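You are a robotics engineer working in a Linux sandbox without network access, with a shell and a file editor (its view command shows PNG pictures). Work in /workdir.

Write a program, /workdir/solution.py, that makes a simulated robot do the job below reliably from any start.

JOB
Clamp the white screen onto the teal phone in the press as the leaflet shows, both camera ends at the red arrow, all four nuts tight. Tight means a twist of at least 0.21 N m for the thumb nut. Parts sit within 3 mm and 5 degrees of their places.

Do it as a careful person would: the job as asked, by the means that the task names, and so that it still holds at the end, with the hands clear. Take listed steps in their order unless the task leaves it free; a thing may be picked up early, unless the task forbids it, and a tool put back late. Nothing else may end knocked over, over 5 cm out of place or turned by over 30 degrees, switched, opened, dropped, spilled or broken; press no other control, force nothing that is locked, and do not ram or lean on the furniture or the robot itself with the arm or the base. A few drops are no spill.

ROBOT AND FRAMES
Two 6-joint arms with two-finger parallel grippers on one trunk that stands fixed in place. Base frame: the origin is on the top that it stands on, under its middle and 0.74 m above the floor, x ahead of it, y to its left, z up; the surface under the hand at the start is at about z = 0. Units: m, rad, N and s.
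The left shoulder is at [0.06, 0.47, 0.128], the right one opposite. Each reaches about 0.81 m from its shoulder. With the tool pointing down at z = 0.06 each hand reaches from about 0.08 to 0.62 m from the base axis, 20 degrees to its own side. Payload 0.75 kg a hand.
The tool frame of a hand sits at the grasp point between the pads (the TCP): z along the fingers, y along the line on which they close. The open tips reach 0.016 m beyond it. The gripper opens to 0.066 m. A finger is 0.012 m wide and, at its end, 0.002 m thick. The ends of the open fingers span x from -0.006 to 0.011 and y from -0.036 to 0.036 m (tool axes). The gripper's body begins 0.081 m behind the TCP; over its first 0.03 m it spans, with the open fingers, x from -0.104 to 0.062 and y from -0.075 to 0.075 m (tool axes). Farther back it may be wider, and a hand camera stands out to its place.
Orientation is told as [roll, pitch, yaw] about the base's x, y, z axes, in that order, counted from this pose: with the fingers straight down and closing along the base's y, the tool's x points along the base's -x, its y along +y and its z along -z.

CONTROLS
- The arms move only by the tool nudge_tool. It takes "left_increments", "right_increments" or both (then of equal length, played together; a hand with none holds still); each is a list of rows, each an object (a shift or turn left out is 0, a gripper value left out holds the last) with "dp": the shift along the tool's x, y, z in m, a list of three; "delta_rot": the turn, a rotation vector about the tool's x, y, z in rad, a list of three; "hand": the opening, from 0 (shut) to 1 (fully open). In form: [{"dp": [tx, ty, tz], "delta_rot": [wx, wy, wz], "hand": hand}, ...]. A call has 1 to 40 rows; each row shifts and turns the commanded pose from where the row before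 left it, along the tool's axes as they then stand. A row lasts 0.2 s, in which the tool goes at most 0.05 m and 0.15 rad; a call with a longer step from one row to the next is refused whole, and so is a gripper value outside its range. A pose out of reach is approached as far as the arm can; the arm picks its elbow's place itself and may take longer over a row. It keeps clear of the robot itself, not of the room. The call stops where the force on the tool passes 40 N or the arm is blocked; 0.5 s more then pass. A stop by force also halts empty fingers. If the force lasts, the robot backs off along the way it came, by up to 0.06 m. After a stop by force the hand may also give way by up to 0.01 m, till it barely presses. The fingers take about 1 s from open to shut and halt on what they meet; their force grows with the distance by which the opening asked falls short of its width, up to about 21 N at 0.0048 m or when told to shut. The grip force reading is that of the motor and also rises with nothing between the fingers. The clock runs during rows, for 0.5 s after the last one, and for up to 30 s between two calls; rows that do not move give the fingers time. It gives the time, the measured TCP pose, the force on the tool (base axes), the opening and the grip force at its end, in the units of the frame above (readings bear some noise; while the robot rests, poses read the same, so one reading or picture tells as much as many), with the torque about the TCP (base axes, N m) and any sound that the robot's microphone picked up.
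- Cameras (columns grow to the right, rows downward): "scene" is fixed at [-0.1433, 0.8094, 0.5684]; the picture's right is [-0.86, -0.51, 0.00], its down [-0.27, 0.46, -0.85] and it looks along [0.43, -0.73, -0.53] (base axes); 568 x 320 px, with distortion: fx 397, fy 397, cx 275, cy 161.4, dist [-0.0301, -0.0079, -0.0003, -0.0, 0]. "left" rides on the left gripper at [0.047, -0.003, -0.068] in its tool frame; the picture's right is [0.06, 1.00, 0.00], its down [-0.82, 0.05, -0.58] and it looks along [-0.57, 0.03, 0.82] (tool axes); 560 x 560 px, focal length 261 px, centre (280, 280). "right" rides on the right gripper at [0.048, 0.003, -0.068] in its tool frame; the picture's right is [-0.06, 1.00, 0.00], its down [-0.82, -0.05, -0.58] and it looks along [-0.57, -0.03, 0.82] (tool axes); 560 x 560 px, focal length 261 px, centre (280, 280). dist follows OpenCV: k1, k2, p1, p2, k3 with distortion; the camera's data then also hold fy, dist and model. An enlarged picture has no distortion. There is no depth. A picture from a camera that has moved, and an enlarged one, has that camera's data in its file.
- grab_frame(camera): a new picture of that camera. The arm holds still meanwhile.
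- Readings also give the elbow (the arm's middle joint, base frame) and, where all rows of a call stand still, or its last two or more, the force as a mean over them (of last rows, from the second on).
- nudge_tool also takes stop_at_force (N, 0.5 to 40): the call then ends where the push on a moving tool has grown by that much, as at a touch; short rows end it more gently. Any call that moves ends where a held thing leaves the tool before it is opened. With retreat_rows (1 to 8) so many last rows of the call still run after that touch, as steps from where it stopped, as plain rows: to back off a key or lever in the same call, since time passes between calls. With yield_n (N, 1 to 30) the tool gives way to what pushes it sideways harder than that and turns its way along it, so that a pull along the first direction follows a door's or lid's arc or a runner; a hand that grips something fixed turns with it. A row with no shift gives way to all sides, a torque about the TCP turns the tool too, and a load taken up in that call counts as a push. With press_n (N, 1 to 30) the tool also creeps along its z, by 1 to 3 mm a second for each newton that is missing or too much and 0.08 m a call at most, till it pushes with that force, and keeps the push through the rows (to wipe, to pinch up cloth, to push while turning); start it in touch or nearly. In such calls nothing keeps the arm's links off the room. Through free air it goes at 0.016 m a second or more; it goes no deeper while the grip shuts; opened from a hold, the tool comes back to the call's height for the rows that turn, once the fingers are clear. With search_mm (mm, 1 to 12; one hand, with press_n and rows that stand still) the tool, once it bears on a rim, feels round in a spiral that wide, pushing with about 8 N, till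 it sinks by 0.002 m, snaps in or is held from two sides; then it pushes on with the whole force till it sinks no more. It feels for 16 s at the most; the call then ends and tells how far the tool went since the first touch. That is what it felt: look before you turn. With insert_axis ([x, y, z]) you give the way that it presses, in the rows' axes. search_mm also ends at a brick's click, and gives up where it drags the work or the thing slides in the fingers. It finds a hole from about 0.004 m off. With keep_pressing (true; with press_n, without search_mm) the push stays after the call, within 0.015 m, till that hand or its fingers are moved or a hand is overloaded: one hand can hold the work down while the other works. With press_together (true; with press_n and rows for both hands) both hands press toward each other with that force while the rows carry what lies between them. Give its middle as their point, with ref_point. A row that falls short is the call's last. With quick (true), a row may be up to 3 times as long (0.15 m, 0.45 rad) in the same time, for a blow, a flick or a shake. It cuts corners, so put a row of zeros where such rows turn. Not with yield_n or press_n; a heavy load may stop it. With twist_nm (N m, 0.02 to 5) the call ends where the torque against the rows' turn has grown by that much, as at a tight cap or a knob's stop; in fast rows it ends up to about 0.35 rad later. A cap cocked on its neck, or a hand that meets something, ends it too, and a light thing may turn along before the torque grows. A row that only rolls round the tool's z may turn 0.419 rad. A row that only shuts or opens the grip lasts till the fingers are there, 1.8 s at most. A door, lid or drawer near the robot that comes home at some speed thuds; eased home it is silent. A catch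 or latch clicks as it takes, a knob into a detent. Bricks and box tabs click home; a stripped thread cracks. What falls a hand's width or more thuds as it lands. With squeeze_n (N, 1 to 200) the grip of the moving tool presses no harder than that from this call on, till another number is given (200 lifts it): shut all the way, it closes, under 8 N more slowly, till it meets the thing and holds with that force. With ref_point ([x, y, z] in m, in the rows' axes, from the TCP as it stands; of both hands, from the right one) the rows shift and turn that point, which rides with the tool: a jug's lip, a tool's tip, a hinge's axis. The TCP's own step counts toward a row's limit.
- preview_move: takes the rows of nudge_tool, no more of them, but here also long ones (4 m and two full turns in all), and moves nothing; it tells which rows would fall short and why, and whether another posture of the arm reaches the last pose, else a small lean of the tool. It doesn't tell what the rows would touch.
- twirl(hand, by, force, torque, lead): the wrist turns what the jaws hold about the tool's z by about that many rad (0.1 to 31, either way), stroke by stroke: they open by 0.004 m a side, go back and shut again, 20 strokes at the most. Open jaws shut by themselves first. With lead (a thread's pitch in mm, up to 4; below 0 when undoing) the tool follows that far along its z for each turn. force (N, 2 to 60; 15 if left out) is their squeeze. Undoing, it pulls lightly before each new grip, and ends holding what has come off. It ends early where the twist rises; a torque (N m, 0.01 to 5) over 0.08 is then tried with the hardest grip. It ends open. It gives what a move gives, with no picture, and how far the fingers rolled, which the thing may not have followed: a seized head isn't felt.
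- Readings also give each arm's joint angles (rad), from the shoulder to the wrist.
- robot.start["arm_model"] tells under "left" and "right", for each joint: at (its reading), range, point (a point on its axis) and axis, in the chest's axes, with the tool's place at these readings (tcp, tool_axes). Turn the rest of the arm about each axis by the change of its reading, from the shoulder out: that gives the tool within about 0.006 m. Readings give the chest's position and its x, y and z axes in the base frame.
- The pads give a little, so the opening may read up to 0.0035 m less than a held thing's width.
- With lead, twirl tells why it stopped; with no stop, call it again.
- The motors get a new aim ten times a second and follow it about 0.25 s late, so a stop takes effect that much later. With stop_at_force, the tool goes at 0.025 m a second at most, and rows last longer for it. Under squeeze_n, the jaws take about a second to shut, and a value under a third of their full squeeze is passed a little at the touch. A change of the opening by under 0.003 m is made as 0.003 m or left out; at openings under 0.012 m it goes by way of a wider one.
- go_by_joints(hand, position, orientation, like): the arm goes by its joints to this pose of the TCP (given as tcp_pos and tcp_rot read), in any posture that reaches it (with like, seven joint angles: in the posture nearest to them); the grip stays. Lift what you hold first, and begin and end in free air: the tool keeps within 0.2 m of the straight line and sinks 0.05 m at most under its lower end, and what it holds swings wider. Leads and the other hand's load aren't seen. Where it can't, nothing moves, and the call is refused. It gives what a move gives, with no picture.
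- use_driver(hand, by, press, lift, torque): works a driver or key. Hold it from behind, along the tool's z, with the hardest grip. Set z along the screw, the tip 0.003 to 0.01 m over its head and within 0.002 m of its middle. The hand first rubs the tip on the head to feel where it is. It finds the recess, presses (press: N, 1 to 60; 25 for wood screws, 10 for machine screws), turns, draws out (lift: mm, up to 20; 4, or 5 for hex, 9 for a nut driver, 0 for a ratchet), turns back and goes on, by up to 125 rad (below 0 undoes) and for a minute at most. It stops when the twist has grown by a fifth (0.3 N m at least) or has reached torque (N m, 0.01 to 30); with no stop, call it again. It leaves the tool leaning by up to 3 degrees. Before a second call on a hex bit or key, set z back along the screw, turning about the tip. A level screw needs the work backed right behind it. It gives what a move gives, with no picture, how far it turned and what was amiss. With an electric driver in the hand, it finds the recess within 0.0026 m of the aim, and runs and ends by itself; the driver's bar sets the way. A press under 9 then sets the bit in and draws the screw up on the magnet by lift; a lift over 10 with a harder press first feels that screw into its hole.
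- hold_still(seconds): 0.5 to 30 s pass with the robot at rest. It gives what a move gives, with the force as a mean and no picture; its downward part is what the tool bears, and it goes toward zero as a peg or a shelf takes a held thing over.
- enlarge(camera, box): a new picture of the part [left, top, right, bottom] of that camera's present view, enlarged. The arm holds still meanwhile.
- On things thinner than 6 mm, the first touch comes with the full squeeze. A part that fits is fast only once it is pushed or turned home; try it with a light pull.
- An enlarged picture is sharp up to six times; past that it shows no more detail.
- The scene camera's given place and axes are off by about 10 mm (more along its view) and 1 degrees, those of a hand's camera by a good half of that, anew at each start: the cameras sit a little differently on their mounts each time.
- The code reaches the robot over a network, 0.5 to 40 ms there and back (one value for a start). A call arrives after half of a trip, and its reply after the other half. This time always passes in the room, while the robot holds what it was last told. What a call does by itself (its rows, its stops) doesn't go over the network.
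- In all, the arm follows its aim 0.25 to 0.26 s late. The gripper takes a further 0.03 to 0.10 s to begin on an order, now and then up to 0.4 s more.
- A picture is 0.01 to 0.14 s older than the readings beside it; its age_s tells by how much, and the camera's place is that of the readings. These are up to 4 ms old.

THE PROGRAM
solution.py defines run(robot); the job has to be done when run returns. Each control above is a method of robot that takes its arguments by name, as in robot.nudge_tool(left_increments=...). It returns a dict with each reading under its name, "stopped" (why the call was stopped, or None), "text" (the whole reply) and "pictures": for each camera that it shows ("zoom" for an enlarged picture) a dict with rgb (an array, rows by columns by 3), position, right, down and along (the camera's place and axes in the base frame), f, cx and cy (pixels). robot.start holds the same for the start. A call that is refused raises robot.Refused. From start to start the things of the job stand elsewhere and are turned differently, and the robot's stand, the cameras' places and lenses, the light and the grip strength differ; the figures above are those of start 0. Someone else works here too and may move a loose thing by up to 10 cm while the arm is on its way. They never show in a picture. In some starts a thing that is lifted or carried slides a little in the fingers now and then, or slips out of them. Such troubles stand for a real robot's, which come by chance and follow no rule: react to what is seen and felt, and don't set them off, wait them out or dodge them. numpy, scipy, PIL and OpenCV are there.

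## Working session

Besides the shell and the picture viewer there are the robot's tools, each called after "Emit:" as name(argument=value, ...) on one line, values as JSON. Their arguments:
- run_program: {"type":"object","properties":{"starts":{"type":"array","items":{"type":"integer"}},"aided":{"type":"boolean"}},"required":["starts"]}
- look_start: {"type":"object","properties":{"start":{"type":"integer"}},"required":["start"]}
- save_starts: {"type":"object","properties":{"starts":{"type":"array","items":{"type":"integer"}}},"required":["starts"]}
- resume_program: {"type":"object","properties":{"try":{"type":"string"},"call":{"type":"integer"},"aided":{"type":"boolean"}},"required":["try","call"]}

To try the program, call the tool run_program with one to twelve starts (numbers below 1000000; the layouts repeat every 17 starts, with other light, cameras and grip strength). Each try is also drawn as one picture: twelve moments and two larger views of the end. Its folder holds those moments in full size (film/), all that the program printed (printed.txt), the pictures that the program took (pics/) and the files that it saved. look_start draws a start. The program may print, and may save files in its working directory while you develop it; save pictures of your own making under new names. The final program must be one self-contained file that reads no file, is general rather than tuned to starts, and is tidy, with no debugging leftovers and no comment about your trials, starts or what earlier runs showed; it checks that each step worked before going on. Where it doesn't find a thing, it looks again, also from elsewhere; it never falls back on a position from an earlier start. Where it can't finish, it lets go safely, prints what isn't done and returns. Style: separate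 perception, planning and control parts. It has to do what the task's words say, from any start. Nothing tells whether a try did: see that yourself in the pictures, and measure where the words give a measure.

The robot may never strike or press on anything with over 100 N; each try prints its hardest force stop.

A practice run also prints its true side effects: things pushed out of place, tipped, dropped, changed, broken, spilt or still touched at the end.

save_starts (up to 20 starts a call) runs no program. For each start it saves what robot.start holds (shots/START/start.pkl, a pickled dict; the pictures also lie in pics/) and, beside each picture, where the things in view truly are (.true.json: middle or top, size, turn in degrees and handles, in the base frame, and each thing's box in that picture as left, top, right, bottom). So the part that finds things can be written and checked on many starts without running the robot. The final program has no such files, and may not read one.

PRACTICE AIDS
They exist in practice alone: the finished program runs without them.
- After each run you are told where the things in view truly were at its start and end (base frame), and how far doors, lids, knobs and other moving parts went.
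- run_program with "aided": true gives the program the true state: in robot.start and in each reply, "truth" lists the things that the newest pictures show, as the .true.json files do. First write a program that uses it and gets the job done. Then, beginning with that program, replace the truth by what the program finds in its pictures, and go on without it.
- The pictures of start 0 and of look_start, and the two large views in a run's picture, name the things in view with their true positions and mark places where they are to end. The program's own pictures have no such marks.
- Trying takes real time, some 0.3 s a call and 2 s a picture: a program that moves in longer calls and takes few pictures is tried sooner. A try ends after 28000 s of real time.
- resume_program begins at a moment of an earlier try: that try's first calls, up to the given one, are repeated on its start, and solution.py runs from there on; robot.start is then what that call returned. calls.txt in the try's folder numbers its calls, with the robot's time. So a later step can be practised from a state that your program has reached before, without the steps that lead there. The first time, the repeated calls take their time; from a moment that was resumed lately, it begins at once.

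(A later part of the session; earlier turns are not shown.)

View /workdir/tmp/a.png

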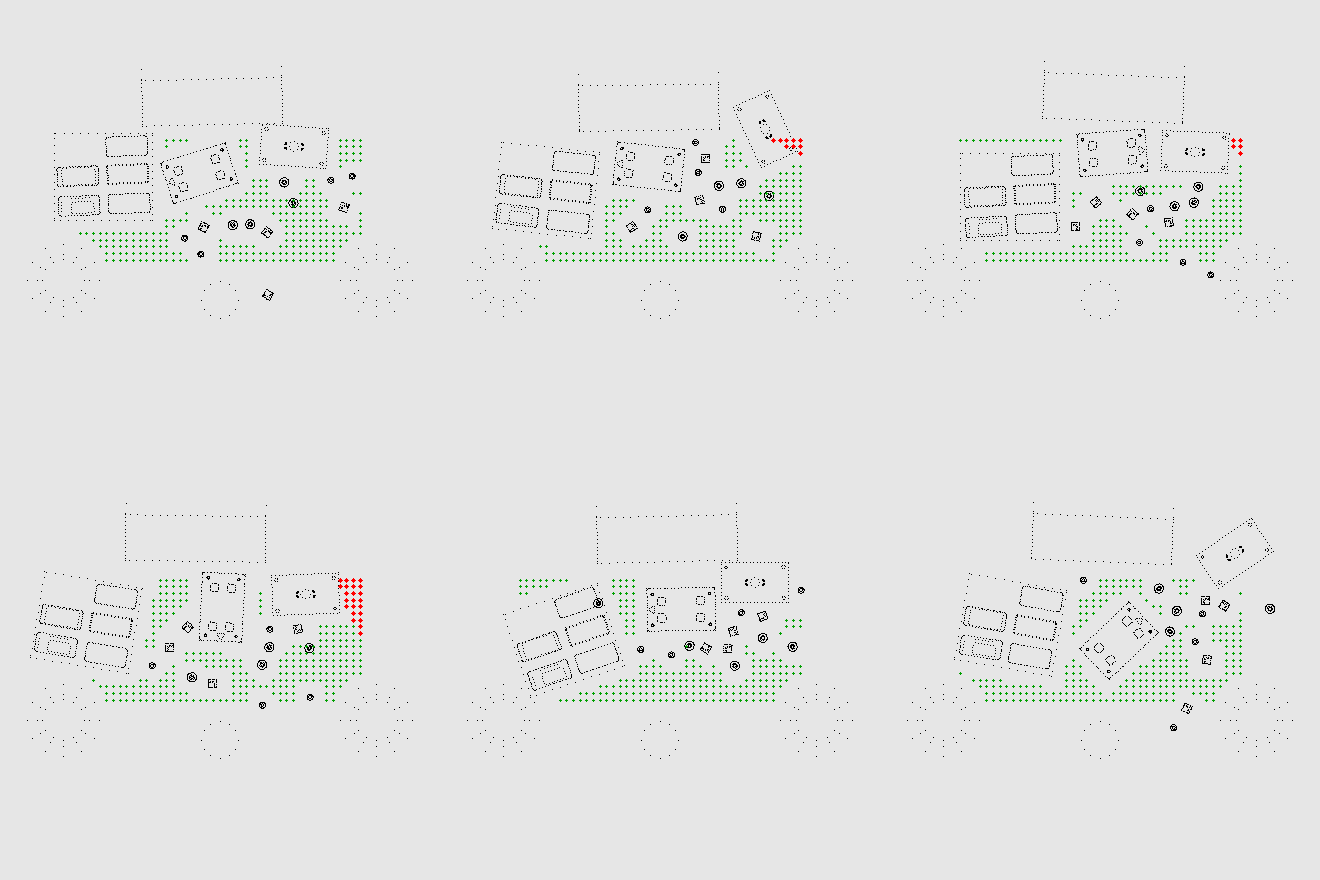

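```bash
cd /workdir && ls && wc -l src/*.py solution.py && cat build.sh && ls runs | tail -20
```

```text
build.sh
dev
pics
runs
shots
solution.py
src
src_023
src_027
start0
tmp
   164 src/a_geometry.py
   401 src/b_things.py
   400 src/c_perception.py
   263 src/d_world.py
   398 src/e_planning.py
   192 src/f_control.py
   601 src/g_job.py
  2541 solution.py
  4960 total
#!/bin/bash
# ./build.sh            dev build      ./build.sh extra.py [ck file]   dev build with an experiment / resume
cd /workdir
cat src/*.py dev/hooks.py > solution.py
[ -n "$1" ] && [ "$1" != - ] && cat "$1" >> solution.py
[ -n "$2" ] && python - "$2" >> solution.py <<'P'
import sys,zlib,base64,re
print('_RESUME = (%s, %r)'%(re.findall(r'ck_(\d+)',sys.argv[1])[0],base64.b64encode(zlib.compress(open(sys.argv[1],'rb').read()))))
P
python -c "exec(open('solution.py').read())" && echo built
023_start10
023_start11
023_start12
023_start13
023_start16
023_start2
023_start3
023_start4
023_start6
023_start8
023_start9
024_start16
025_start16
026_start16
027_start0
027_start12
027_start13
027_start16
027_start4
028_start12
```

```bash
cd /workdir && cat src/g_job.py
```

```text
# ======================================================================================
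# The job
# ======================================================================================

OUTLOOKS = ((15, 360, 250, -5), (50, 380, 250, 0), (78, 330, 250, -10), (70, 160, 220, -20),
            (10, 160, 220, -20))
# Readings of the wrist's twist, which hold up to 0.07 N m of the joint's own friction.
SNUG, TIGHT, TIGHT_AIM = 0.18, 0.31, 0.40
PARKED = (-5, 250, 220, 0)
PRESS_VIEWS = ((230, 0.0, 0.0), (210, 1.3, 0.0), (210, 2.4, 0.1), (250, 0.0, 0.4),
               (210, -1.3, 0.0), (210, -2.4, 0.1), (190, 0.5, 0.2))


class Job:
    def __init__(self, robot):
        start = robot.start
        self.lenses = {side: start["pictures"][side] for side in SHOULDERS}
        self.calibration = Calibration(
            {side: Linkage(shoulder) for side, shoulder in SHOULDERS.items()},
            {side: inv(tool_reading(start, side)) @ camera_reading(lens)
             for side, lens in self.lenses.items()})
        self.world = World(self.calibration)
        self.planner = Planner(self.world)
        self.arms = {side: Arm(robot, side, self.calibration) for side in SHOULDERS}
        self.parked = set()
        self.arm = self.arms["left"]
        self.snug, self.tight = set(), set()

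    # ---- Getting about and looking ----------------------------------------------------

    def use(self, side):
        """Makes this arm the working one, and takes the other out of its way."""
        for other in self.arms:
            if other != side:
                self.park(other)
        self.arm = self.arms[side]
        self.parked.discard(side)
        return self.arm

    def park(self, side):
        if side not in self.parked:
            self.arm = self.arms[side]
            self.travel(self.planner.outlook(side, *PARKED))
            self.parked.add(side)

    def travel(self, q, gap=None):
        arm = self.arm
        path = self.planner.route(arm.side, arm.q, q, max(arm.gap, gap or 0))
        if path is None:
            raise Trouble(f"the {arm.side} arm has no clear way")
        arm.follow(path, gap=gap)

    def look(self, points=None):
        """A view, enlarged about these points of the base frame if any are given."""
        arm, box = self.arm, None
        if points is not None:
            lens = self.lenses[arm.side]
            seen = transform(inv(arm.tool() @ self.calibration.mount(arm.side)), points)
            pixels = seen[:, :2] / seen[:, 2:].clip(10) * lens["f"] + (lens["cx"], lens["cy"])
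            full = lens["rgb"].shape[0]
            size = int(max(np.ptp(pixels, axis=0).max() + 40, full / 4))
            if size < 0.85 * full:
                corner = (pixels.min(0) + pixels.max(0) - size) / 2
                left, top = corner.clip(0, full - size).astype(int).tolist()
                box = [left, top, left + size, top + size]
        return self.world.prepare(arm.picture(box))

    def views_of(self, target, viewpoints=PRESS_VIEWS):
        """Takes the working arm round a point, and yields a view from each side."""
        for viewpoint in viewpoints:
            q = self.planner.viewpoint(self.arm.side, target, *viewpoint)
            if q is not None:
                self.travel(q, WIDE_OPEN)
                yield self.look()

    def views_of_press(self):
        return self.views_of(transform(self.calibration.press(), BASE.middle))

    def survey(self):
        """Calibrates both arms against the press, and maps the table."""
        world, views = self.world, []
        for side in self.arms:
            arm, own = self.use(side), []
            for outlook in OUTLOOKS:
                self.travel(self.planner.outlook(side, *outlook))
                own.append(arm.picture())
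            world.table_colours[side] = table_colour_of(
                own, [self.calibration.camera(view) for view in own])
            for view in own[:3]:
                world.learn_mount(view)
            views += [world.prepare(view) for view in own]
        if not world.find_press(views):
            raise Trouble("the press is not to be seen")
        for view in [view for view in views if world.sight_press(view) is None]:
            world.sight_press(view)
        world.find_arrow(views)
        world.find_leaflet(views)
        for side in reversed(self.arms):
            self.use(side)
            for view in self.views_of_press():
                world.sight_press(view)
                views.append(view)
        if not world.find_arrow(views):
            raise Trouble("the press's red arrow is not to be seen")
        world.find_leaflet(views)
        world.find_mat(views)
        for kind in (PLATE, *FLATS, *SMALL):
            world.scan(views, kind)

    def search(self, kind, near):
        """Looks all over the table for a thing of this kind, beginning near a point."""
        spots = np.r_[[near], grid((60, 220, 380, 540), range(-560, 561, 160))]
        for spot in spots[np.argsort(norm(spots - near, axis=1))]:
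            self.use("left" if spot[1] > 0 else "right")
            for view in self.views_of(np.r_[spot, 0], PRESS_VIEWS[:1]):
                for other in {kind, *SMALL}:
                    self.world.scan([view], other)
            if self.world.loose(kind):
                return
        raise Trouble(f"no {kind.name} is to be seen")

    def check_press(self):
        """Finds the press again after work that may have shifted it."""
        self.calibration.loosen_press(2, 0.012)
        for view in self.views_of_press():
            before = self.calibration.press()
            if self.world.sight_press(view) is not None:
                note("check press", error(self.calibration.press(), before), truth("base"))
                return
            self.calibration.loosen_press(5, 0.04)
        raise Trouble("the press is no longer to be seen")

    def drag_press(self, side, grasp, places):
        """Takes the bare press by a stud and draws it through these poses."""
        arm = self.use(side)
        self.travel(arm.joints(raised(places[0] @ grasp, 45)), STUD_OPEN)
        arm.glide(self.press_from_here() @ grasp, 6.0)
        arm.set_gap(0, squeeze_n=200)
        with suppress(Stopped):
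            arm.haul([place @ grasp for place in places[1:]])
        arm.relax()
        arm.set_gap(STUD_OPEN)
        self.calibration.loosen_press(4, 0.07, min(
            places, key=lambda place: norm((place @ grasp - arm.tool())[:2, 3])))
        arm.lift(45)
        self.check_press()

    def draw_in_press(self):
        """Slides the press a little toward the arms while one of its studs is hard to reach."""
        home = self.calibration.press()
        for _ in range(3):
            plan = self.planner.stretch(self.calibration.press()) > EASY_REACH and self.planner.drag(home)
            note("stretch", self.planner.stretch(self.calibration.press()), error(self.calibration.press(), home), plan and (plan[0], len(plan[2])))
            if not plan:
                return
            self.drag_press(*plan)

    # ---- Taking and putting -----------------------------------------------------------

    def take(self, plan):
        """Picks the plan's part up; False if it turned out to lie elsewhere."""
        arm, world, part = self.arm, self.world, plan.part
        kind, grip, planned = part.kind, GRIPS[part.kind], part.place
        rise = rise_over(kind, part.place)
        self.travel(arm.joints(raised(part.place @ plan.grasp, rise)), WIDE_OPEN)
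        view = self.look()
        for other in {kind, *SMALL}:
            world.scan([view], other)
        change = to_twist(inv(planned) @ part.place)
        if part not in world.parts or norm(change[:2]) > 12 or abs(change[5]) > 0.3:
            return False
        if self.planner.clearance(footed(kind, part.place) @ plan.grasp, grip.width + grip.spare, [part]) < 0:
            return False
        ready = min(kind.height - grip.tips + 10, rise)
        arm.glide(raised(part.place @ plan.grasp, ready))
        before = part.place
        if not world.sight_loose(self.look(transform(part.place, kind.outline)), part):
            world.parts.remove(part)
            arm.lift(rise - ready + 10)
            return False
        if abs(yaw_of(inv(before) @ part.place)) > 0.3:
            arm.lift(rise - ready + 10)
            return False
        target = part.place @ plan.grasp
        arm.set_gap(grip.width + grip.spare)
        if norm((arm.tool() - target)[:2, 3]) > 2.0:
            arm.glide(raised(target, ready - 5))
        for _ in range(3):
            arm.glide(target, 6.0)
            miss = (inv(target) @ arm.tool())[:3, 3]
            if miss[2] > -2.2 and (kind is not NUT or abs(miss[0]) < 1.2):
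                break
        note("take", kind.name, "at", part.place[:3, 3], "err", error(arm.tool(), target))
        hold = inv(arm.tool()) @ part.place
        arm.set_gap(0, squeeze_n=grip.squeeze)
        if not self.grips(kind):
            raise Trouble(f"the fingers did not close on the {kind.name}")
        hold[1, 3] = inv(plan.grasp)[1, 3]
        part.hold, arm.load = hold, grip.weight
        arm.lift(rise)
        self.check_hold()
        return True

    def grips(self, kind):
        return -5 < self.arm.gap - GRIPS[kind].width < 2.5

    def check_hold(self):
        """Measures how the carried part sits in the fingers."""
        part = self.world.carried()
        before = part.hold
        around = transform(self.arm.tool() @ part.hold, part.kind.outline)
        if not self.grips(part.kind) or not any(self.world.sight_held(self.look(points))
                                                for points in (around, None)):
            raise Trouble(f"the {part.kind.name} is not as it should be in the fingers")
        note("hold", error(part.hold, before), "gap", self.arm.gap, "SLID" if norm((part.hold - before)[:3, 3]) > 2 else "")

    def release(self):
        part = self.world.carried()
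        self.arm.load = 0.0
        self.arm.relax()
        self.arm.set_gap(GRIPS[part.kind].width + 7)
        part.hold = None

    def put_down(self, goal):
        """Sets the carried part down on the table."""
        arm, part = self.arm, self.world.carried()
        rise = rise_over(part.kind, goal)
        self.travel(arm.joints(raised(goal @ inv(part.hold), rise)))
        with suppress(Trouble):
            self.check_hold()
        target = goal @ inv(part.hold)
        arm.glide(raised(target, 12))
        arm.glide(raised(target, -1), 4.0, touching=True)
        part.place = levelled(arm.tool() @ part.hold, goal[2, 3])
        self.release()
        arm.lift(rise)

    # ---- Fitting ----------------------------------------------------------------------

    def press_from_here(self):
        press = self.world.sight_press(self.look())
        note("press", press is not None and error(press, self.calibration.press()))
        return self.calibration.press() if press is None else press

    def check_fit(self, seat):
        """Makes sure that the carried part can go into its seat as it is held."""
        part = self.world.carried()
        tool = footed(part.kind, self.calibration.press() @ seat) @ inv(part.hold)
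        if self.planner.clearance(tool, self.arm.gap) < -1.0:
            raise Trouble(f"as the {part.kind.name} is held, the fingers do not fit into the press")
        if part.kind is NUT and (norm(part.hold[:2, 3]) > 2.8 or tilt_of(part.hold) < np.pi - 0.06):
            raise Trouble("the nut sits askew in the fingers")

    def line_up(self, seat):
        """Brings the carried part close over its seat; returns the tool's pose with it seated."""
        arm, part = self.arm, self.world.carried()
        kind, grip = part.kind, GRIPS[part.kind]
        press, entry = self.calibration.press(), max(grip.entry, -grip.tips)
        aside = pose((-15 if kind is NUT else 0, 0, 0))
        self.check_fit(seat)
        self.travel(arm.joints(raised(press @ seat @ inv(part.hold), rise_over(kind, seat)) @ aside))
        note("arrived", error(arm.tool(), raised(press @ seat @ inv(part.hold), rise_over(kind, seat)) @ aside), "bend", arm.q[2] - 0.196)
        self.check_hold()
        if kind is not PLATE:
            press = self.press_from_here()
        if kind is NUT:
            seen = self.world.sight_stud(self.look(transform(press @ seat, kind.outline)), seat)
            note("stud", seen is not None and error(seen, press))
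            press = press if seen is None else seen
        elif kind is not PLATE:
            arm.glide(raised(press @ seat @ inv(part.hold), entry + 11))
            press = self.press_from_here()
            self.check_hold()
        self.check_fit(seat)
        target = press @ seat @ inv(part.hold)
        note("ready", error(arm.tool(), target), part.hold[:3, 3])
        arm.approach(raised(target, entry + 4), 1.0)
        note("above", error(arm.tool(), target))
        return target

    def lay_in(self, seat):
        """Lowers a flat part between the blocks until the fingertips meet what lies under it."""
        arm, part = self.arm, self.world.carried()
        target = self.line_up(seat)
        tips = transform(target, finger_corners(arm.gap, 1))[:, 2].min()
        arm.glide(raised(target, max(transform(self.calibration.press(), seat[:3, 3])[2] - tips, 0) + 0.5),
                  4.0, touching=True)
        note("down", error(arm.tool(), target))

    def slide_in(self, seat):
        """Lowers a block into its pocket, or a sleeve or the plate onto the studs."""
        arm, kind = self.arm, self.world.carried().kind
        entry = GRIPS[kind].entry

        def height():
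            return (arm.tool() - target)[2, 3]
        for _ in range(3):
            target = self.line_up(seat)
            arm.glide(raised(target, entry - 9), 3.0, touching=True)
            note("try", error(arm.tool(), target))
            if height() < entry - 2.5 or arm.feel_in(3, 6):
                note("in", error(arm.tool(), target))
                if height() > 1.5:
                    arm.glide(raised(target, -1), 4.0, touching=True)
                note("down", error(arm.tool(), target))
                return
            arm.lift(entry + 14 - height())
        raise Trouble(f"the {kind.name} does not go into its seat")

    def fit(self, seat):
        """Puts the carried part into its seat, and sees to it that it lies there."""
        part = self.world.carried()
        (self.lay_in if part.kind in FLATS else self.slide_in)(seat)
        self.release()
        part.seat = seat
        self.calibration.loosen_press(0.5, 0.004)
        self.arm.lift(rise_over(part.kind, seat))
        self.settle(part)

    def inspections(self, part):
        """Yields a fitted part's pose in the frame of its seat, as one view after another has it."""
        world, kind = self.world, part.kind
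        here = [] if kind is PLATE else [self.look()]
        for view in itertools.islice(itertools.chain(here, self.views_of_press()), 4):
            press = self.calibration.press() if kind is PLATE else world.sight_press(view)
            if press is None:
                self.calibration.loosen_press(3, 0.03)
                continue
            seat = press @ part.seat
            sighting = world.sight(view, kind, [seat], spread(1, 1, 0.015, kind.spin(1)), [part])
            if sighting is None or sighting.support < 0.8:
                heights = np.linspace(0, GRIPS[kind].entry, 3)
                sighting = best_of([sighting, world.sight(
                    view, kind, [raised(seat, height) for height in heights],
                    spread(2.5, 2.5, min(0.15, 5 / kind.radius), kind.spin(3)), [part])])
            note("RESULT", kind.name, show(sighting), sighting and error(sighting.place, seat))
            if sighting:
                yield inv(seat) @ sighting.place

    def settle(self, part):
        """Pushes a fitted part home where it stands proud; one that is out of its seat is loose."""
        kind, grip = part.kind, GRIPS[part.kind]
        spots = np.c_[grip.pushes, np.full(len(grip.pushes), PLATE_THICKNESS if kind is PLATE else kind.height)]
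        for pushes in range(4):
            offset = None
            for offset in itertools.islice(self.inspections(part), 2):
                proud = (transform(offset, spots) - spots)[:, 2]
                astray = norm(offset[:2, 3]) > 2.8 or kind.period and abs(yaw_of(offset)) > 0.08
                if not astray and proud.max() < (7 if kind is SLEEVE else 2.2):
                    return
            if offset is None:
                self.world.parts.remove(part)
                raise Trouble(f"the {kind.name} is not to be seen in its seat")
            place = self.world.place_of(part) @ offset
            if astray or pushes == 3 or kind is SLEEVE or kind is PLATE and proud.min() > grip.entry - 4:
                break
            self.push(transform(place, spots[proud.argmax()]), proud.max(), part)
        part.place, part.seat = settled(place), None
        raise Trouble(f"the {kind.name} is not in its seat")

    def push(self, point, depth, part):
        """Pushes a point of a part down with the shut fingertips."""
        choice = self.planner.push(point, [part])
        if choice is None:
            return
        arm, tool = self.use(choice[0]), choice[1]
        note("PUSH", point, depth)
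        self.travel(arm.joints(raised(tool, 45)), 0)
        arm.glide(raised(tool, 5))
        arm.glide(raised(tool, -depth - (14 if part.kind is PLATE else 6)), 3.0, touching=True)
        note("pushed", error(arm.tool(), tool))
        arm.glide(raised(tool, 45))
        arm.set_gap(WIDE_OPEN)

    # ---- The nuts ---------------------------------------------------------------------

    def start_nut(self, seat):
        """Sets the carried nut on its stud and turns it until the thread holds it."""
        arm, nut, press = self.arm, self.world.carried(), self.calibration.press()
        turning = self.planner.turning(arm.side, raised(press @ seat, GRIPS[NUT].entry))
        if turning is None:
            raise Trouble("the hand has no room to turn the nut")
        tool, low, high = turning
        seat = level_pose(*seat[:3, 3], yaw_of(inv(press) @ tool @ level_pose(0, 0, 0, low) @ nut.hold))
        for _ in range(3):
            target = self.line_up(seat)
            arm.glide(raised(target, GRIPS[NUT].entry - 5), 3.0, touching=True)
            note("down", error(arm.tool(), target))
            if (arm.tool() - target)[2, 3] > GRIPS[NUT].entry + 5:
                raise Trouble("something is in the nut's way")
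            nut.seat = raised(seat, GRIPS[NUT].entry)
            arm.roll(high - arm.q[5])
            arm.glide(raised(arm.tool(), 5), 3.0, touching=True)
            self.check_hold()
            height = (arm.tool() @ nut.hold - press @ seat)[2, 3]
            note("started", height, truth("nut", arm.tool()[:3, 3]))
            if height < GRIPS[NUT].entry + 0.8:
                nut.place = levelled(arm.tool() @ nut.hold)
                return self.release()
            nut.seat = None
            arm.lift(12)
        raise Trouble("the nut does not take the thread")

    def straddle(self, nut, stroke):
        """Sets the open fingers round a nut on its stud, with room for a stroke if there is any.

        A snug nut is taken with the middle of the pads, any other on the hand's axis. Returns
        the angle by which the hand can then turn.
        """
        arm, world = self.arm, self.world
        arm.set_gap(NUT_OPEN)
        turning = self.planner.turning(arm.side, world.place_of(nut))
        if turning is None:
            raise Trouble("the hand has no room to turn the nut")
        _, low, high = turning
        start = max(low, min(arm.q[5], high - stroke))
        astray = (nut.place - arm.tool())[:3, 3] * (1, 1, 0)
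        if norm(astray) > 4:
            arm.glide(shifted(arm.tool(), astray), 4.0)
        arm.roll(start - arm.q[5])
        setback = pose((-PAD_CENTRE, 0, 1) if nut in self.snug else (0, 0, 0))
        for _ in range(4):
            if not any(world.sight_nut(self.look(points), nut)
                       for points in (transform(nut.place, NUT.outline), None)):
                raise Trouble("the nut is not to be seen on its stud")
            target = min((nut.place @ grasp @ setback for grasp in grasps(NUT, 0, 0)),
                         key=lambda tool: abs(arm.joints(tool)[5] - start - 0.1))
            miss = (arm.tool() - target)[:3, 3]
            note("nut", "z %.2f" % nut.place[2, 3], miss, truth("nut", nut.place[:3, 3]))
            if norm(miss[:2]) < 1.5 and -1.8 < miss[2] < 2.0:
                break
            arm.glide(target, 4.0)
            arm.relax()
        arm.roll(arm.joints(target)[5] - arm.q[5])
        return high - arm.q[5]

    def tighten(self, room):
        """Turns the gripped nut on in steps until it is tight or the pads slip on it.

        Returns the highest twist that lasted over two steps.
        """
        arm = self.arm
        end, step, narrowest, twists, most = arm.q[5] + room, 0.04, arm.gap, [0.0], 0.0
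        while arm.q[5] < end and most < TIGHT_AIM and arm.gap < narrowest + 0.75:
            arm.roll(step, PITCH)
            if not self.grips(NUT):
                raise Trouble("the nut has slipped from the fingers")
            twists.append(arm.twist())
            most, narrowest = max(most, np.mean(twists[-2:])), min(narrowest, arm.gap)
            step = 0.035 if twists[-1] > SNUG else min(1.5 * step, 0.13)
            if most > SNUG:
                end = min(end, arm.q[5] + 1.0)
            note("twist %.2f idle 0 q6 %.3f gap %.1f" % (twists[-1], arm.q[5], arm.gap), truth("nut", arm.tool()[:3, 3]))
        return most

    def fasten(self, nut):
        """Spins a started nut down with a light grip, and tightens it with the hardest."""
        arm = self.arm

        def free_turn():
            return 0 if nut in self.snug else max(nut.seat[2, 3] - NUT_SEAT - 0.6, 0) / PITCH * TURN
        for _ in range(20):
            room = self.straddle(nut, 2.0 if nut in self.snug else free_turn() + 3.5)
            spinning = free_turn() > 1
            arm.set_gap(0, squeeze_n=11 if spinning else 200)
            if not self.grips(NUT):
                raise Trouble("the fingers did not close on the nut")
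            if spinning:
                with suppress(Stopped):
                    arm.roll(min(room, free_turn()), PITCH, twist_nm=0.1)
                continue
            twist = self.tighten(room)
            arm.relax()
            note("TWIST", twist)
            if twist > SNUG:
                self.snug.add(nut)
            if twist >= TIGHT:
                self.tight.add(nut)
                arm.set_gap(NUT_OPEN)
                arm.lift(25)
                return self.check_press()
        raise Trouble("the nut does not get tight")

    def go_to_nut(self, nut):
        """Brings an open hand down round a nut on its stud."""
        for _ in range(2):
            place = self.world.place_of(nut)
            side = self.planner.turner(place)
            if side is None:
                raise Trouble("no arm has room to turn the nut")
            arm = self.use(side)
            tool, low, high = self.planner.turning(side, place)
            tool = tool @ level_pose(0, 0, 0, max(low, min(0, high - 3.5)))
            self.travel(arm.joints(raised(tool, 25)), NUT_OPEN + 6)
            if self.world.sight_nut(self.look(transform(place, NUT.outline)), nut):
                arm.glide(shifted(tool, (nut.place - place)[:3, 3]), 6.0)
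                return arm.relax()
            self.check_press()
        self.world.parts.remove(nut)
        raise Trouble("a nut is missing from its stud")

    # ---- The order of work ------------------------------------------------------------

    def let_go(self):
        """Sets down what the working hand carries, if it can, and lifts the open hand clear."""
        arm, world, part = self.arm, self.world, self.world.carried()
        for _ in range(3):
            if world.carried() and part.seat is None and arm.gap > 3:
                with suppress(Trouble):
                    place = arm.tool() @ part.hold
                    arm.lift(max(rise_over(part.kind, np.eye(4)) + 15 - place[2, 3], 5), 6.0)
                    goal = self.planner.resting_place(arm.side, part, arm.tool())
                    if goal is not None:
                        return self.put_down(goal)
        if world.carried():
            part.place, part.hold, arm.load = arm.tool() @ part.hold, None, 0.0
            if part.seat is None and arm.gap < 3:
                world.parts.remove(part)
        with suppress(Trouble):
            arm.relax()
            arm.set_gap(arm.gap + 8)
            arm.lift(max(130 - arm.tool()[2, 3], 10))

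    def fit_one(self, kind, seats):
        """Brings one thing of a kind to one of these seats, or a step nearer to that."""
        if not self.world.loose(kind):
            self.search(kind, self.arm.tool()[:2, 3])
        plan = self.planner.fitting(self.world.loose(kind), seats)
        if plan is None:
            raise Trouble(f"no arm can bring a {kind.name} to its seat")
        note("PLAN", kind.name, plan.side, "cost %.2f" % plan.cost, "tilt %.0f" % np.degrees(np.pi - tilt_of(plan.grasp)), "seat" if plan.seat is not None else "table", plan.goal[:2, 3])
        self.planner.failures.append((plan.side, plan.part.place @ plan.grasp))
        self.use(plan.side)
        if kind is PLATE and plan.seat is not None and not overlaps(kind, plan.part.place, plan.goal):
            self.travel(self.arm.joints(raised(plan.goal @ plan.grasp, 45)), WIDE_OPEN)
            self.calibration.loosen_press(2, 0.01)
            self.press_from_here()
        if self.take(plan):
            if plan.seat is None:
                self.put_down(plan.goal)
            elif kind is NUT:
                self.start_nut(plan.seat)
                self.fasten(plan.part)
            else:
                self.fit(plan.seat)
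            checkpoint(self)
        self.planner.failures.pop()

    def advance_nuts(self):
        """Does the next thing that the nuts need."""
        world, press = self.world, self.calibration.press()
        slack = [nut for nut in world.fitted(NUT) if nut not in self.tight]
        seats = [seat for seat in world.free_seats(NUT) if self.planner.turner(press @ seat)]
        if slack:
            self.go_to_nut(slack[0])
            self.fasten(slack[0])
        elif seats:
            self.fit_one(NUT, seats)
        else:
            raise Trouble("a stud is out of both arms' reach")

    def persist(self, step, done, tries):
        """Repeats a step until its work is done, recovering from what goes wrong on the way."""
        misses = 0
        for _ in range(tries):
            if done():
                return
            try:
                step()
                misses = 0
            except Trouble as trouble:
                note("TROUBLE", trouble)
                misses += 1
                if misses == 6:
                    raise
                self.let_go()
        if not done():
            raise Trouble("the work does not get on")

    def work(self):
        world = self.world
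        if not world.has_press:
            self.survey()
            checkpoint(self)
        if not world.fitted():
            self.draw_in_press()
        for kind in (BLOCK, *FLATS, SLEEVE, PLATE):
            self.persist(lambda: self.fit_one(kind, world.free_seats(kind)),
                         lambda: not world.free_seats(kind), 8 + 4 * len(seats_of(kind)))
        for _ in range(2):
            self.tight = set()
            self.persist(self.advance_nuts, lambda: len(self.tight) == 4, 26)
        for side in self.arms:
            self.park(side)
        note("DONE")


def run(robot):
    Job(robot).work()
```

```bash
cd /workdir && cat src/d_world.py src/f_control.py
```

```text
@dataclass(eq=False)
class Part:
    """A thing of the job: loose at `place`, fitted at `seat` in the press's frame, or in the
    fingers at `hold` in the tool's frame."""
    kind: Kind
    place: np.ndarray
    seat: np.ndarray = None
    hold: np.ndarray = None


class World:
    """What the robot believes about the press and the parts, kept up from pictures."""

    def __init__(self, calibration):
        self.calibration = calibration
        self.table_colours = {}
        self.fixtures = {STAND: np.eye(4)}
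        self.parts = []
        self.has_press = False

    def prepare(self, view):
        return view.prepare(self.table_colours[view.side], self.calibration.mount(view.side))

    def carried(self):
        return next((part for part in self.parts if part.hold is not None), None)

    def loose(self, kind):
        return [part for part in self.parts
                if part.seat is None and part.hold is None and part.kind is kind]

    def fitted(self, kind=None):
        return [part for part in self.parts if part.seat is not None and kind in (None, part.kind)]

    def free_seats(self, kind):
        return [seat for seat in seats_of(kind)
                if all(norm((part.seat - seat)[:2, 3]) > 20 for part in self.fitted(kind))]

    def place_of(self, part):
        return part.place if part.seat is None else self.calibration.press() @ part.seat

    def things(self, without=()):
        """The kind and pose of everything that stands on the table."""
        things = [*self.fixtures.items(), *((part.kind, self.place_of(part)) for part in self.parts
                                            if part.hold is None and part not in without)]
        if self.has_press and BASE not in without:
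            things.append((BASE, self.calibration.press()))
        return things

    def matcher(self, view, shape, without=()):
        """A matcher that knows what is in the way."""
        into, part = inv(self.calibration.camera(view)), self.carried()
        screens = [(kind.shape, into @ place) for kind, place in self.things(without)]
        if part:
            screens.append((part.kind.shape, inv(self.calibration.mount(view.side)) @ part.hold))
        return Matcher(view, shape, screens)

    def candidates(self, views, kind, height, without=()):
        """Guesses at a kind over several views, best first, clear of what is known to be there."""
        things = [(other.shape, inv(place)) for other, place in self.things(without)]
        found = []
        for view in views:
            camera = self.calibration.camera(view)

            def allowed(points):
                return ~np.any([shape.hides(transform(into, camera[:3, 3]),
                                            transform(into, points), 2.0)
                                for shape, into in things], axis=0)
            found += [(score - norm(place[:3, 3] - camera[:3, 3]) / 2000, place, view)
                      for score, place in guesses(view, camera, kind, height, allowed)]
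        return [entry[1:] for entry in sorted(found, key=lambda entry: -entry[0])]

    def learn_mount(self, view):
        """Learns where a camera sits on its hand from how it sees the fingers."""
        def predict(state):
            return inv(self.calibration.mount(view.side, state))
        view.prepare(self.table_colours[view.side])
        expected, covariance, _ = self.calibration.expect(view.side, predict)
        sighting = Matcher(view, fingers_shape(view.gap)).locate(expected, covariance)
        if sighting is not None and sighting.good():
            self.calibration.learn(predict, sighting, spread(0.1, 0.1, 0.002, 0.002))

    def _press_from(self, view):
        return lambda state: inv(self.calibration.camera(view, state)) @ self.calibration.press(state)

    def sight_press(self, view):
        """The press's pose as this view has it, or None; the calibration learns from it."""
        predict = self._press_from(view)
        expected, covariance, jitter = self.calibration.expect(view.side, predict)
        shape = CLOSED_PRESS if self.fitted(PLATE) else BASE.shape
        sighting = self.matcher(view, shape, [BASE]).locate(expected, 2 * covariance)
        if sighting is None or not sighting.good(0.1, 0.6):
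            return None
        self.calibration.learn(predict, sighting, jitter)
        return self.calibration.camera(view) @ sighting.place

    def find_press(self, views):
        """Looks for the bare press anywhere in these views."""
        for place, view in self.candidates(views, BASE, 0)[:8]:
            camera = self.calibration.camera(view)
            _, covariance, _ = self.calibration.expect(
                view.side, lambda state: inv(self.calibration.camera(view, state)) @ place)
            matcher = self.matcher(view, BASE.shape)
            sighting = best_of(matcher.locate(inv(camera) @ place @ level_pose(0, 0, 0, turn),
                                              0.3 * covariance + spread(6, 3, 0.01, 0.06))
                               for turn in (0, np.pi))
            if sighting and sighting.good(0.4, 0.6):
                self.calibration.loosen_press(100, 0.5, camera @ sighting.place)
                predict = self._press_from(view)
                self.calibration.learn(predict, sighting,
                                       self.calibration.expect(view.side, predict)[2])
                self.has_press = True
                return True
        return False

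    def find_arrow(self, views):
        """Turns the press's frame so that -x is the end where these views show the red arrow."""
        votes = 0.0
        for view, end in itertools.product(views, (1, -1)):
            place = inv(self.calibration.camera(view)) @ self.calibration.press()
            spots = np.c_[ARROW * end, np.full(len(ARROW), BASE_TOP)]
            votes += end * view.look_up(0, place[None], spots, [2 + RED])[0].mean()
        if votes < 0:
            self.calibration.loosen_press(0, 0, self.calibration.press() @ level_pose(0, 0, 0, np.pi))
        return abs(votes) > 1.5

    def find_leaflet(self, views):
        """Looks for the leaflet's board, which faces the robot and has to be kept clear of."""
        self.fixtures.pop(LEAFLET, None)
        shape = LEAFLET.shape
        poses = np.array([level_pose(x, y, 0, yaw) for x in range(400, 760, 10)
                          for y in range(-280, 290, 16) for yaw in np.arange(-0.6, 0.61, 0.06)])
        intos = [inv(self.calibration.camera(view)) for view in views]
        scores = sum(view.look_up(2, into @ poses, shape.patches, [2 + shape.colours])[0].mean(1)
                     for view, into in zip(views, intos))
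        place, best = poses[scores.argmax()], 0.0
        for view in views:
            sighting = self.sight(view, LEAFLET, [place], spread(9, 3, 0.015, 0.04))
            if sighting and sighting.seen * sighting.support > best:
                best = sighting.seen * sighting.support
                self.fixtures[LEAFLET] = levelled(sighting.place, 0)

    def find_mat(self, views):
        """Looks for the mat under the phone's parts, where nothing else should be set down."""
        spots = grid(range(0, 700, 10), range(-640, 641, 10))
        votes = sum(view.look_up(0, inv(self.calibration.camera(view))[None],
                                 np.c_[spots, np.full(len(spots), 4)], [2 + CYAN])[0, 0] > 0.7
                    for view in views)
        spots = spots[votes > 1]
        if len(spots) > 100:
            spots = spots[norm(spots - np.median(spots, axis=0), axis=1) < 240]
            middle, (length, width), angle = cv2.minAreaRect(spots.astype(np.float32))
            yaw = np.radians(angle if length > width else angle + 90)
            self.fixtures[MAT] = level_pose(*middle, 0, yaw)

    def sight(self, view, kind, places, covariance, without=()):
        """The best sighting of a thing near any of these poses, in the base frame, or None."""
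        matcher, camera = self.matcher(view, kind.shape, without), self.calibration.camera(view)
        sighting = best_of(matcher.locate(inv(camera) @ place, covariance) for place in places)
        if sighting is None or not sighting.good(support=0.42):
            return None
        sighting.place = camera @ sighting.place
        return sighting

    def sight_loose(self, view, part):
        """Refines where a loose part lies; False if it is not there."""
        kind = part.kind
        sighting = self.sight(view, kind, lookalikes(kind, part.place),
                              spread(2, 1.5, 0.012, kind.spin(2)), [part])
        if sighting:
            part.place = settled(nearest_turn(kind, sighting.place, part.place))
        return sighting is not None

    def sight_held(self, view):
        """Measures how the carried part sits in the fingers; False if it is not to be seen."""
        part, mount = self.carried(), self.calibration.mount(view.side)
        kind, matcher = part.kind, Matcher(view, part.kind.shape)
        sighting = None
        for covariance in (spread(1.5, 1.5, 0.025, kind.spin(2)), spread(4, 5, 0.12, kind.spin(4))):
            sighting = best_of([sighting, matcher.locate(inv(mount) @ part.hold, covariance)])
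            if sighting and sighting.support > 0.85:
                break
        if sighting is None or sighting.seen < 0.2 or sighting.support < 0.5:
            return False
        part.hold = mount @ sighting.place
        return True

    def sight_stud(self, view, seat):
        """The press's pose, shifted to agree with how this view shows the stud under a seat."""
        camera, press = self.calibration.camera(view), self.calibration.press()
        stud = press @ level_pose(*seat[:2, 3])
        sighting = self.matcher(view, STUD_END, [BASE]).locate(inv(camera) @ stud,
                                                              spread(1.2, 0.4, 0.001, 0.001))
        if sighting is None or not sighting.good(0.3, 0.6):
            return None
        top = (0, 0, STUD_TOP)
        return shifted(press, transform(camera @ sighting.place, top) - transform(stud, top))

    def sight_nut(self, view, nut):
        """Measures the place of a nut on its stud, and its height and turn there; False if unseen."""
        camera, place = self.calibration.camera(view), self.place_of(nut)
        matcher = Matcher(view, NUT.shape)
        sighting = best_of(matcher.locate(inv(camera) @ place @ level_pose(0, 0, -0.5, turn),
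                                          spread(1.8, 1.2, 0.012, 0.09)) for turn in (0, 0.17, 0.35))
        if sighting is None or sighting.seen < 0.3 or sighting.support < 0.5:
            return False
        nut.place = levelled(camera @ sighting.place)
        nut.seat = level_pose(*nut.seat[:2, 3], nut.place[2, 3],
                              yaw_of(inv(self.calibration.press()) @ nut.place))
        return True

    def in_plain_sight(self, view, part):
        into = inv(self.calibration.camera(view))
        return (norm((into @ part.place)[:3, 3]) < 330 and
                self.matcher(view, part.kind.shape, [part]).visible(into @ part.place)[2] > 0.9)

    def scan(self, views, kind):
        """Brings the loose things of a kind up to date from these views."""
        known, found = self.loose(kind), []
        for place, view in self.candidates(views, kind, kind.rest, known)[:30]:
            eye = self.calibration.camera(view)[:3, 3]
            sight_line = place[:3, 3] - eye
            if any(norm(np.cross(other[:3, 3] - eye, sight_line)) / norm(sight_line)
                   < kind.radius + 0.02 * norm(sight_line) for other in found):
                continue
            sighting = self.sight(view, kind, lookalikes(kind, place),
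                                  spread(3, 2, 0.012, kind.spin(6, 0.25)), known)
            if sighting and sighting.seen > 0.5:
                place = levelled(sighting.place, kind.rest)
                if not any(overlaps(kind, other, place) for other in found):
                    found.append(place)
                if kind not in SMALL:
                    break
        for part in known:
            same = [k for k, place in enumerate(found) if overlaps(kind, part.place, place)]
            plain = [view for view in views if self.in_plain_sight(view, part)]
            if same:
                part.place = nearest_turn(kind, found.pop(same[0]), part.place)
            elif found and kind not in SMALL or plain and not self.sight_loose(plain[0], part):
                self.parts.remove(part)
        self.parts += [Part(kind, place) for place in found]


def overlaps(kind, place, other):
    return norm((place - other)[:2, 3]) < min(kind.radius + 6, 40)


def settled(place):
    """A pose made level, unless it clearly leans."""
    return levelled(place) if tilt_of(place) < 0.05 else place


def lookalikes(kind, place):
    """A pose, and those turns of it that differ only in detail."""
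    count = {BLOCK: 4, PHONE: 2, SCREEN: 2}.get(kind, 1)
    return [place @ level_pose(0, 0, 0, k * TURN / count) for k in range(count)]


def nearest_turn(kind, place, like):
    """Of the poses in which a thing looks as at `place`, the one turned most like `like`."""
    turn = wrap(yaw_of(inv(place) @ like))
    return place @ level_pose(0, 0, 0, turn - wrap(turn, kind.period) if kind.period else turn)


# ======================================================================================
# Control
# ======================================================================================

def tool_reading(reply, side):
    turn = Rotation.from_euler("xyz", reply[side + "_tcp_rot"]).as_matrix()
    return pose(1000 * np.array(reply[side + "_tcp_pos"]), turn @ FINGERS_DOWN)


def camera_reading(picture):
    left, _, right = np.linalg.svd(np.c_[picture["right"], picture["down"], picture["along"]])
    return pose(1000 * np.array(picture["position"]), left @ right)


class Stopped(Trouble):
    """A move ended early."""


class Arm:
    """Moves one arm to true poses in spite of the friction in its soft joints.

    A joint comes to rest short of its aim by its friction band, so each is aimed that much
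    beyond its goal, and higher by what it gives under the `load`. The robot takes only steps from
    its last aim, which it does not report; `aim` is the estimate of that, with the variance
    `doubt` for each joint.
    """

    BANDS = np.array([0.003, 0.007, 0.008, 0.003, 0.004, 0.005])
    BANDS_PER_TORQUE = np.array([0.0015, 0, 0, 0])
    GIVE_PER_TORQUE = np.array([0.0042, 0.006, 0.015, 0.015])

    def __init__(self, robot, side, calibration):
        self.robot, self.side, self.calibration = robot, side, calibration
        self.linkage = calibration.linkages[side]
        self.reply = self.q = self.gap = self.aim = self.doubt = None
        self.load = 0.0
        self.read(robot.start)
        self.take_aim_as_reached()

    def read(self, reply):
        self.reply = reply
        self.q = self.linkage.inverse(tool_reading(reply, self.side))
        self.gap = 1000 * reply[self.side + "_finger_gap"]

    def take_aim_as_reached(self):
        self.aim, self.doubt = self.linkage.forward(self.q), np.full(6, 0.01 ** 2)

    def tool(self):
        return self.calibration.tool(self.side, self.q)

    def lead(self):
        return self.linkage.inverse(self.aim) - self.q

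    def joints(self, tool):
        q = self.calibration.joints(self.side, tool)
        if q is None:
            raise Trouble(f"a pose is out of the {self.side} arm's reach")
        return q

    def send(self, rows, **options):
        for first in range(0, len(rows), 40):
            self.read(self.robot.nudge_tool(**{self.side + "_increments": rows[first:first + 40]},
                                            **options))
            if self.reply["stopped"] or "out of reach" in self.reply["text"]:
                self.take_aim_as_reached()
                raise Stopped(self.reply["stopped"] or "the arm fell short")

    def rows_to(self, q):
        """The rows that take the aim straight to these joint angles."""
        aim = self.linkage.forward(q)
        shift, turn = aim[:3, 3] - self.aim[:3, 3], to_twist(inv(self.aim) @ aim)[3:]
        count = int(np.ceil(max(norm(shift) / 48, norm(turn) / 0.145, 1)))
        axes = [self.aim[:3, :3] @ cv2.Rodrigues(turn * k / count)[0] for k in range(count)]
        self.aim = aim
        return [{"dp": (shift @ axis / count / 1000).tolist(), "delta_rot": (turn / count).tolist()}
                for axis in axes]

    def friction(self, q):
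        """The middle and the half width of the range of leads in which each joint stays put."""
        loaded = self.linkage.gravity_torques(q, (0, 0, 0, self.load))
        total = loaded + self.linkage.gravity_torques(q)
        return (np.r_[0, -self.GIVE_PER_TORQUE * loaded, 0],
                self.BANDS + np.r_[0, self.BANDS_PER_TORQUE * abs(total), 0])

    def lead_for(self, path):
        """The lead that brings the joints to the last of these angles, and which of them move."""
        middle, bands = self.friction(path[-1])
        ways = path[-1] - np.array([*path[::-1], self.q])
        heading = np.array([way[np.argmax(abs(way) > 2 * band) or -1]
                            for way, band in zip(ways.T, bands)])
        moving = abs(heading) > 0.001
        return np.where(moving, middle + bands * np.sign(heading),
                        self.lead().clip(middle - bands, middle + bands)), moving

    def follow(self, path, gap=None, touching=False, **options):
        """Passes through these joint angles and comes to rest at the last.

        In free air the slack is taken up first, so that all joints set off together.
        """
        start, (lead, moving) = self.q, self.lead_for(path)
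        leads = [self.lead_for(path[:k + 1])[0] for k in range(len(path))]
        aims = list(np.add(path, leads))
        if not touching and abs(leads[0] - self.lead()).max() > 0.012:
            aims.insert(0, start + leads[0])
        rows = [row for q in aims for row in self.rows_to(q)] + [{}]
        if gap is not None:
            rows[0]["hand"] = gap / WIDE_OPEN
        self.send(rows, **options)
        if not touching:
            middle, bands = self.friction(self.q)
            slid = moving & (abs(self.q - start) > 0.004)
            self.doubt += (0.00015 * norm((path[-1] - start) * (10, 20, 20, 10, 10, 10)) + 0.001) ** 2
            gain = np.where(slid, self.doubt / (self.doubt + (0.0012 + 0.2 * bands) ** 2), 0)
            likely = self.lead() - gain * (self.lead() - lead)
            self.aim = self.linkage.forward(self.q + likely.clip(middle - 1.8 * bands, middle + 1.8 * bands))
            self.doubt *= 1 - gain

    def glide(self, tool, step=12.0, **options):
        """Goes straight to a pose, by about `step` for each row."""
        start = self.tool()
        shift, turn = (tool - start)[:3, 3], to_twist(inv(start) @ tool)[3:]
        count = int(np.ceil(max(norm(shift) / step, norm(turn) / 0.1, 1)))
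        self.follow([self.joints(shifted(start @ from_twist(np.r_[0, 0, 0, share * turn]), share * shift))
                     for share in np.linspace(0, 1, count + 1)[1:]], **options)

    def approach(self, tool, tolerance):
        """Comes down to a pose from above, anew while it ends farther off to a side than that."""
        for attempt in range(4):
            if attempt or norm((self.tool() - tool)[:3, 3] / (4, 4, 14)) > 1:
                self.glide(raised(tool, 8))
            self.glide(tool, 4.0)
            if norm((self.tool() - tool)[:2, 3]) < tolerance * (1 + attempt / 5):
                return

    def haul(self, tools):
        """Takes the hand through these poses against a load, aiming farther ahead while it lags."""
        ahead = np.zeros(3)
        for tool in (*tools, *[tools[-1]] * 12):
            self.follow([self.joints(shifted(tool, ahead))], touching=True)
            lag = (tool - self.tool())[:3, 3]
            if tool is tools[-1] and norm(lag[:2]) < 2:
                return
            ahead += lag * min(0.5, 4 / norm(lag))

    def roll(self, angle, pitch=0.0, **options):
        """Turns the last joint alone, and follows a thread of this pitch along its axis."""
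        angle = np.clip(self.q[5] + angle, -2.95, 2.95) - self.q[5]
        count, sink = int(abs(angle) / 0.4) + 1, pitch * angle / TURN
        self.aim = self.aim @ level_pose(0, 0, sink, angle)
        row = {"dp": [0, 0, sink / count / 1000], "delta_rot": [0, 0, angle / count]}
        self.send([row] * count + [{}], **options)

    def twist(self):
        """The torque with which the last joint turns the hand on, in N m."""
        return -tool_reading(self.reply, self.side)[:3, 2] @ self.reply[self.side + "_ft_torque"]

    def lift(self, height, step=12.0, **options):
        """Goes straight up by that much, or as far as the arm reaches."""
        for share in (1, 0.8, 0.6, 0.4):
            tool = raised(self.tool(), share * height)
            q = self.calibration.joints(self.side, tool)
            if q is not None and q[2] > Linkage.ELBOW_BEND + 0.2:
                return self.glide(tool, step, **options)
        raise Trouble(f"the {self.side} arm cannot lift its hand")

    def feel_in(self, width, force):
        """Feels in a spiral for the opening under what the hand holds; True if it sank in."""
        down = (self.tool()[:3, :3].T @ (0, 0, -1)).tolist()
        try:
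            self.send([{}] * 3, press_n=force, search_mm=width, insert_axis=down)
        except Stopped as stop:
            return "sank" in str(stop)
        self.take_aim_as_reached()
        return False

    def relax(self):
        """Takes the strain out of the joints, so that the hand stops leaning on what it holds."""
        self.send(self.rows_to(self.q) + [{}])

    def set_gap(self, gap, **options):
        self.send([{"hand": float(np.clip(gap / WIDE_OPEN, 0, 1))}, {}], **options)

    def picture(self, box=None):
        """A view from the hand's camera at rest, enlarged to a box of pixels if one is given."""
        self.send([{}])
        if box is None:
            picture = self.robot.grab_frame(camera=self.side)["pictures"][self.side]
        else:
            picture = self.robot.enlarge(camera=self.side, box=box)["pictures"]["zoom"]
        return View(picture, self.side, self.q, self.gap)
```

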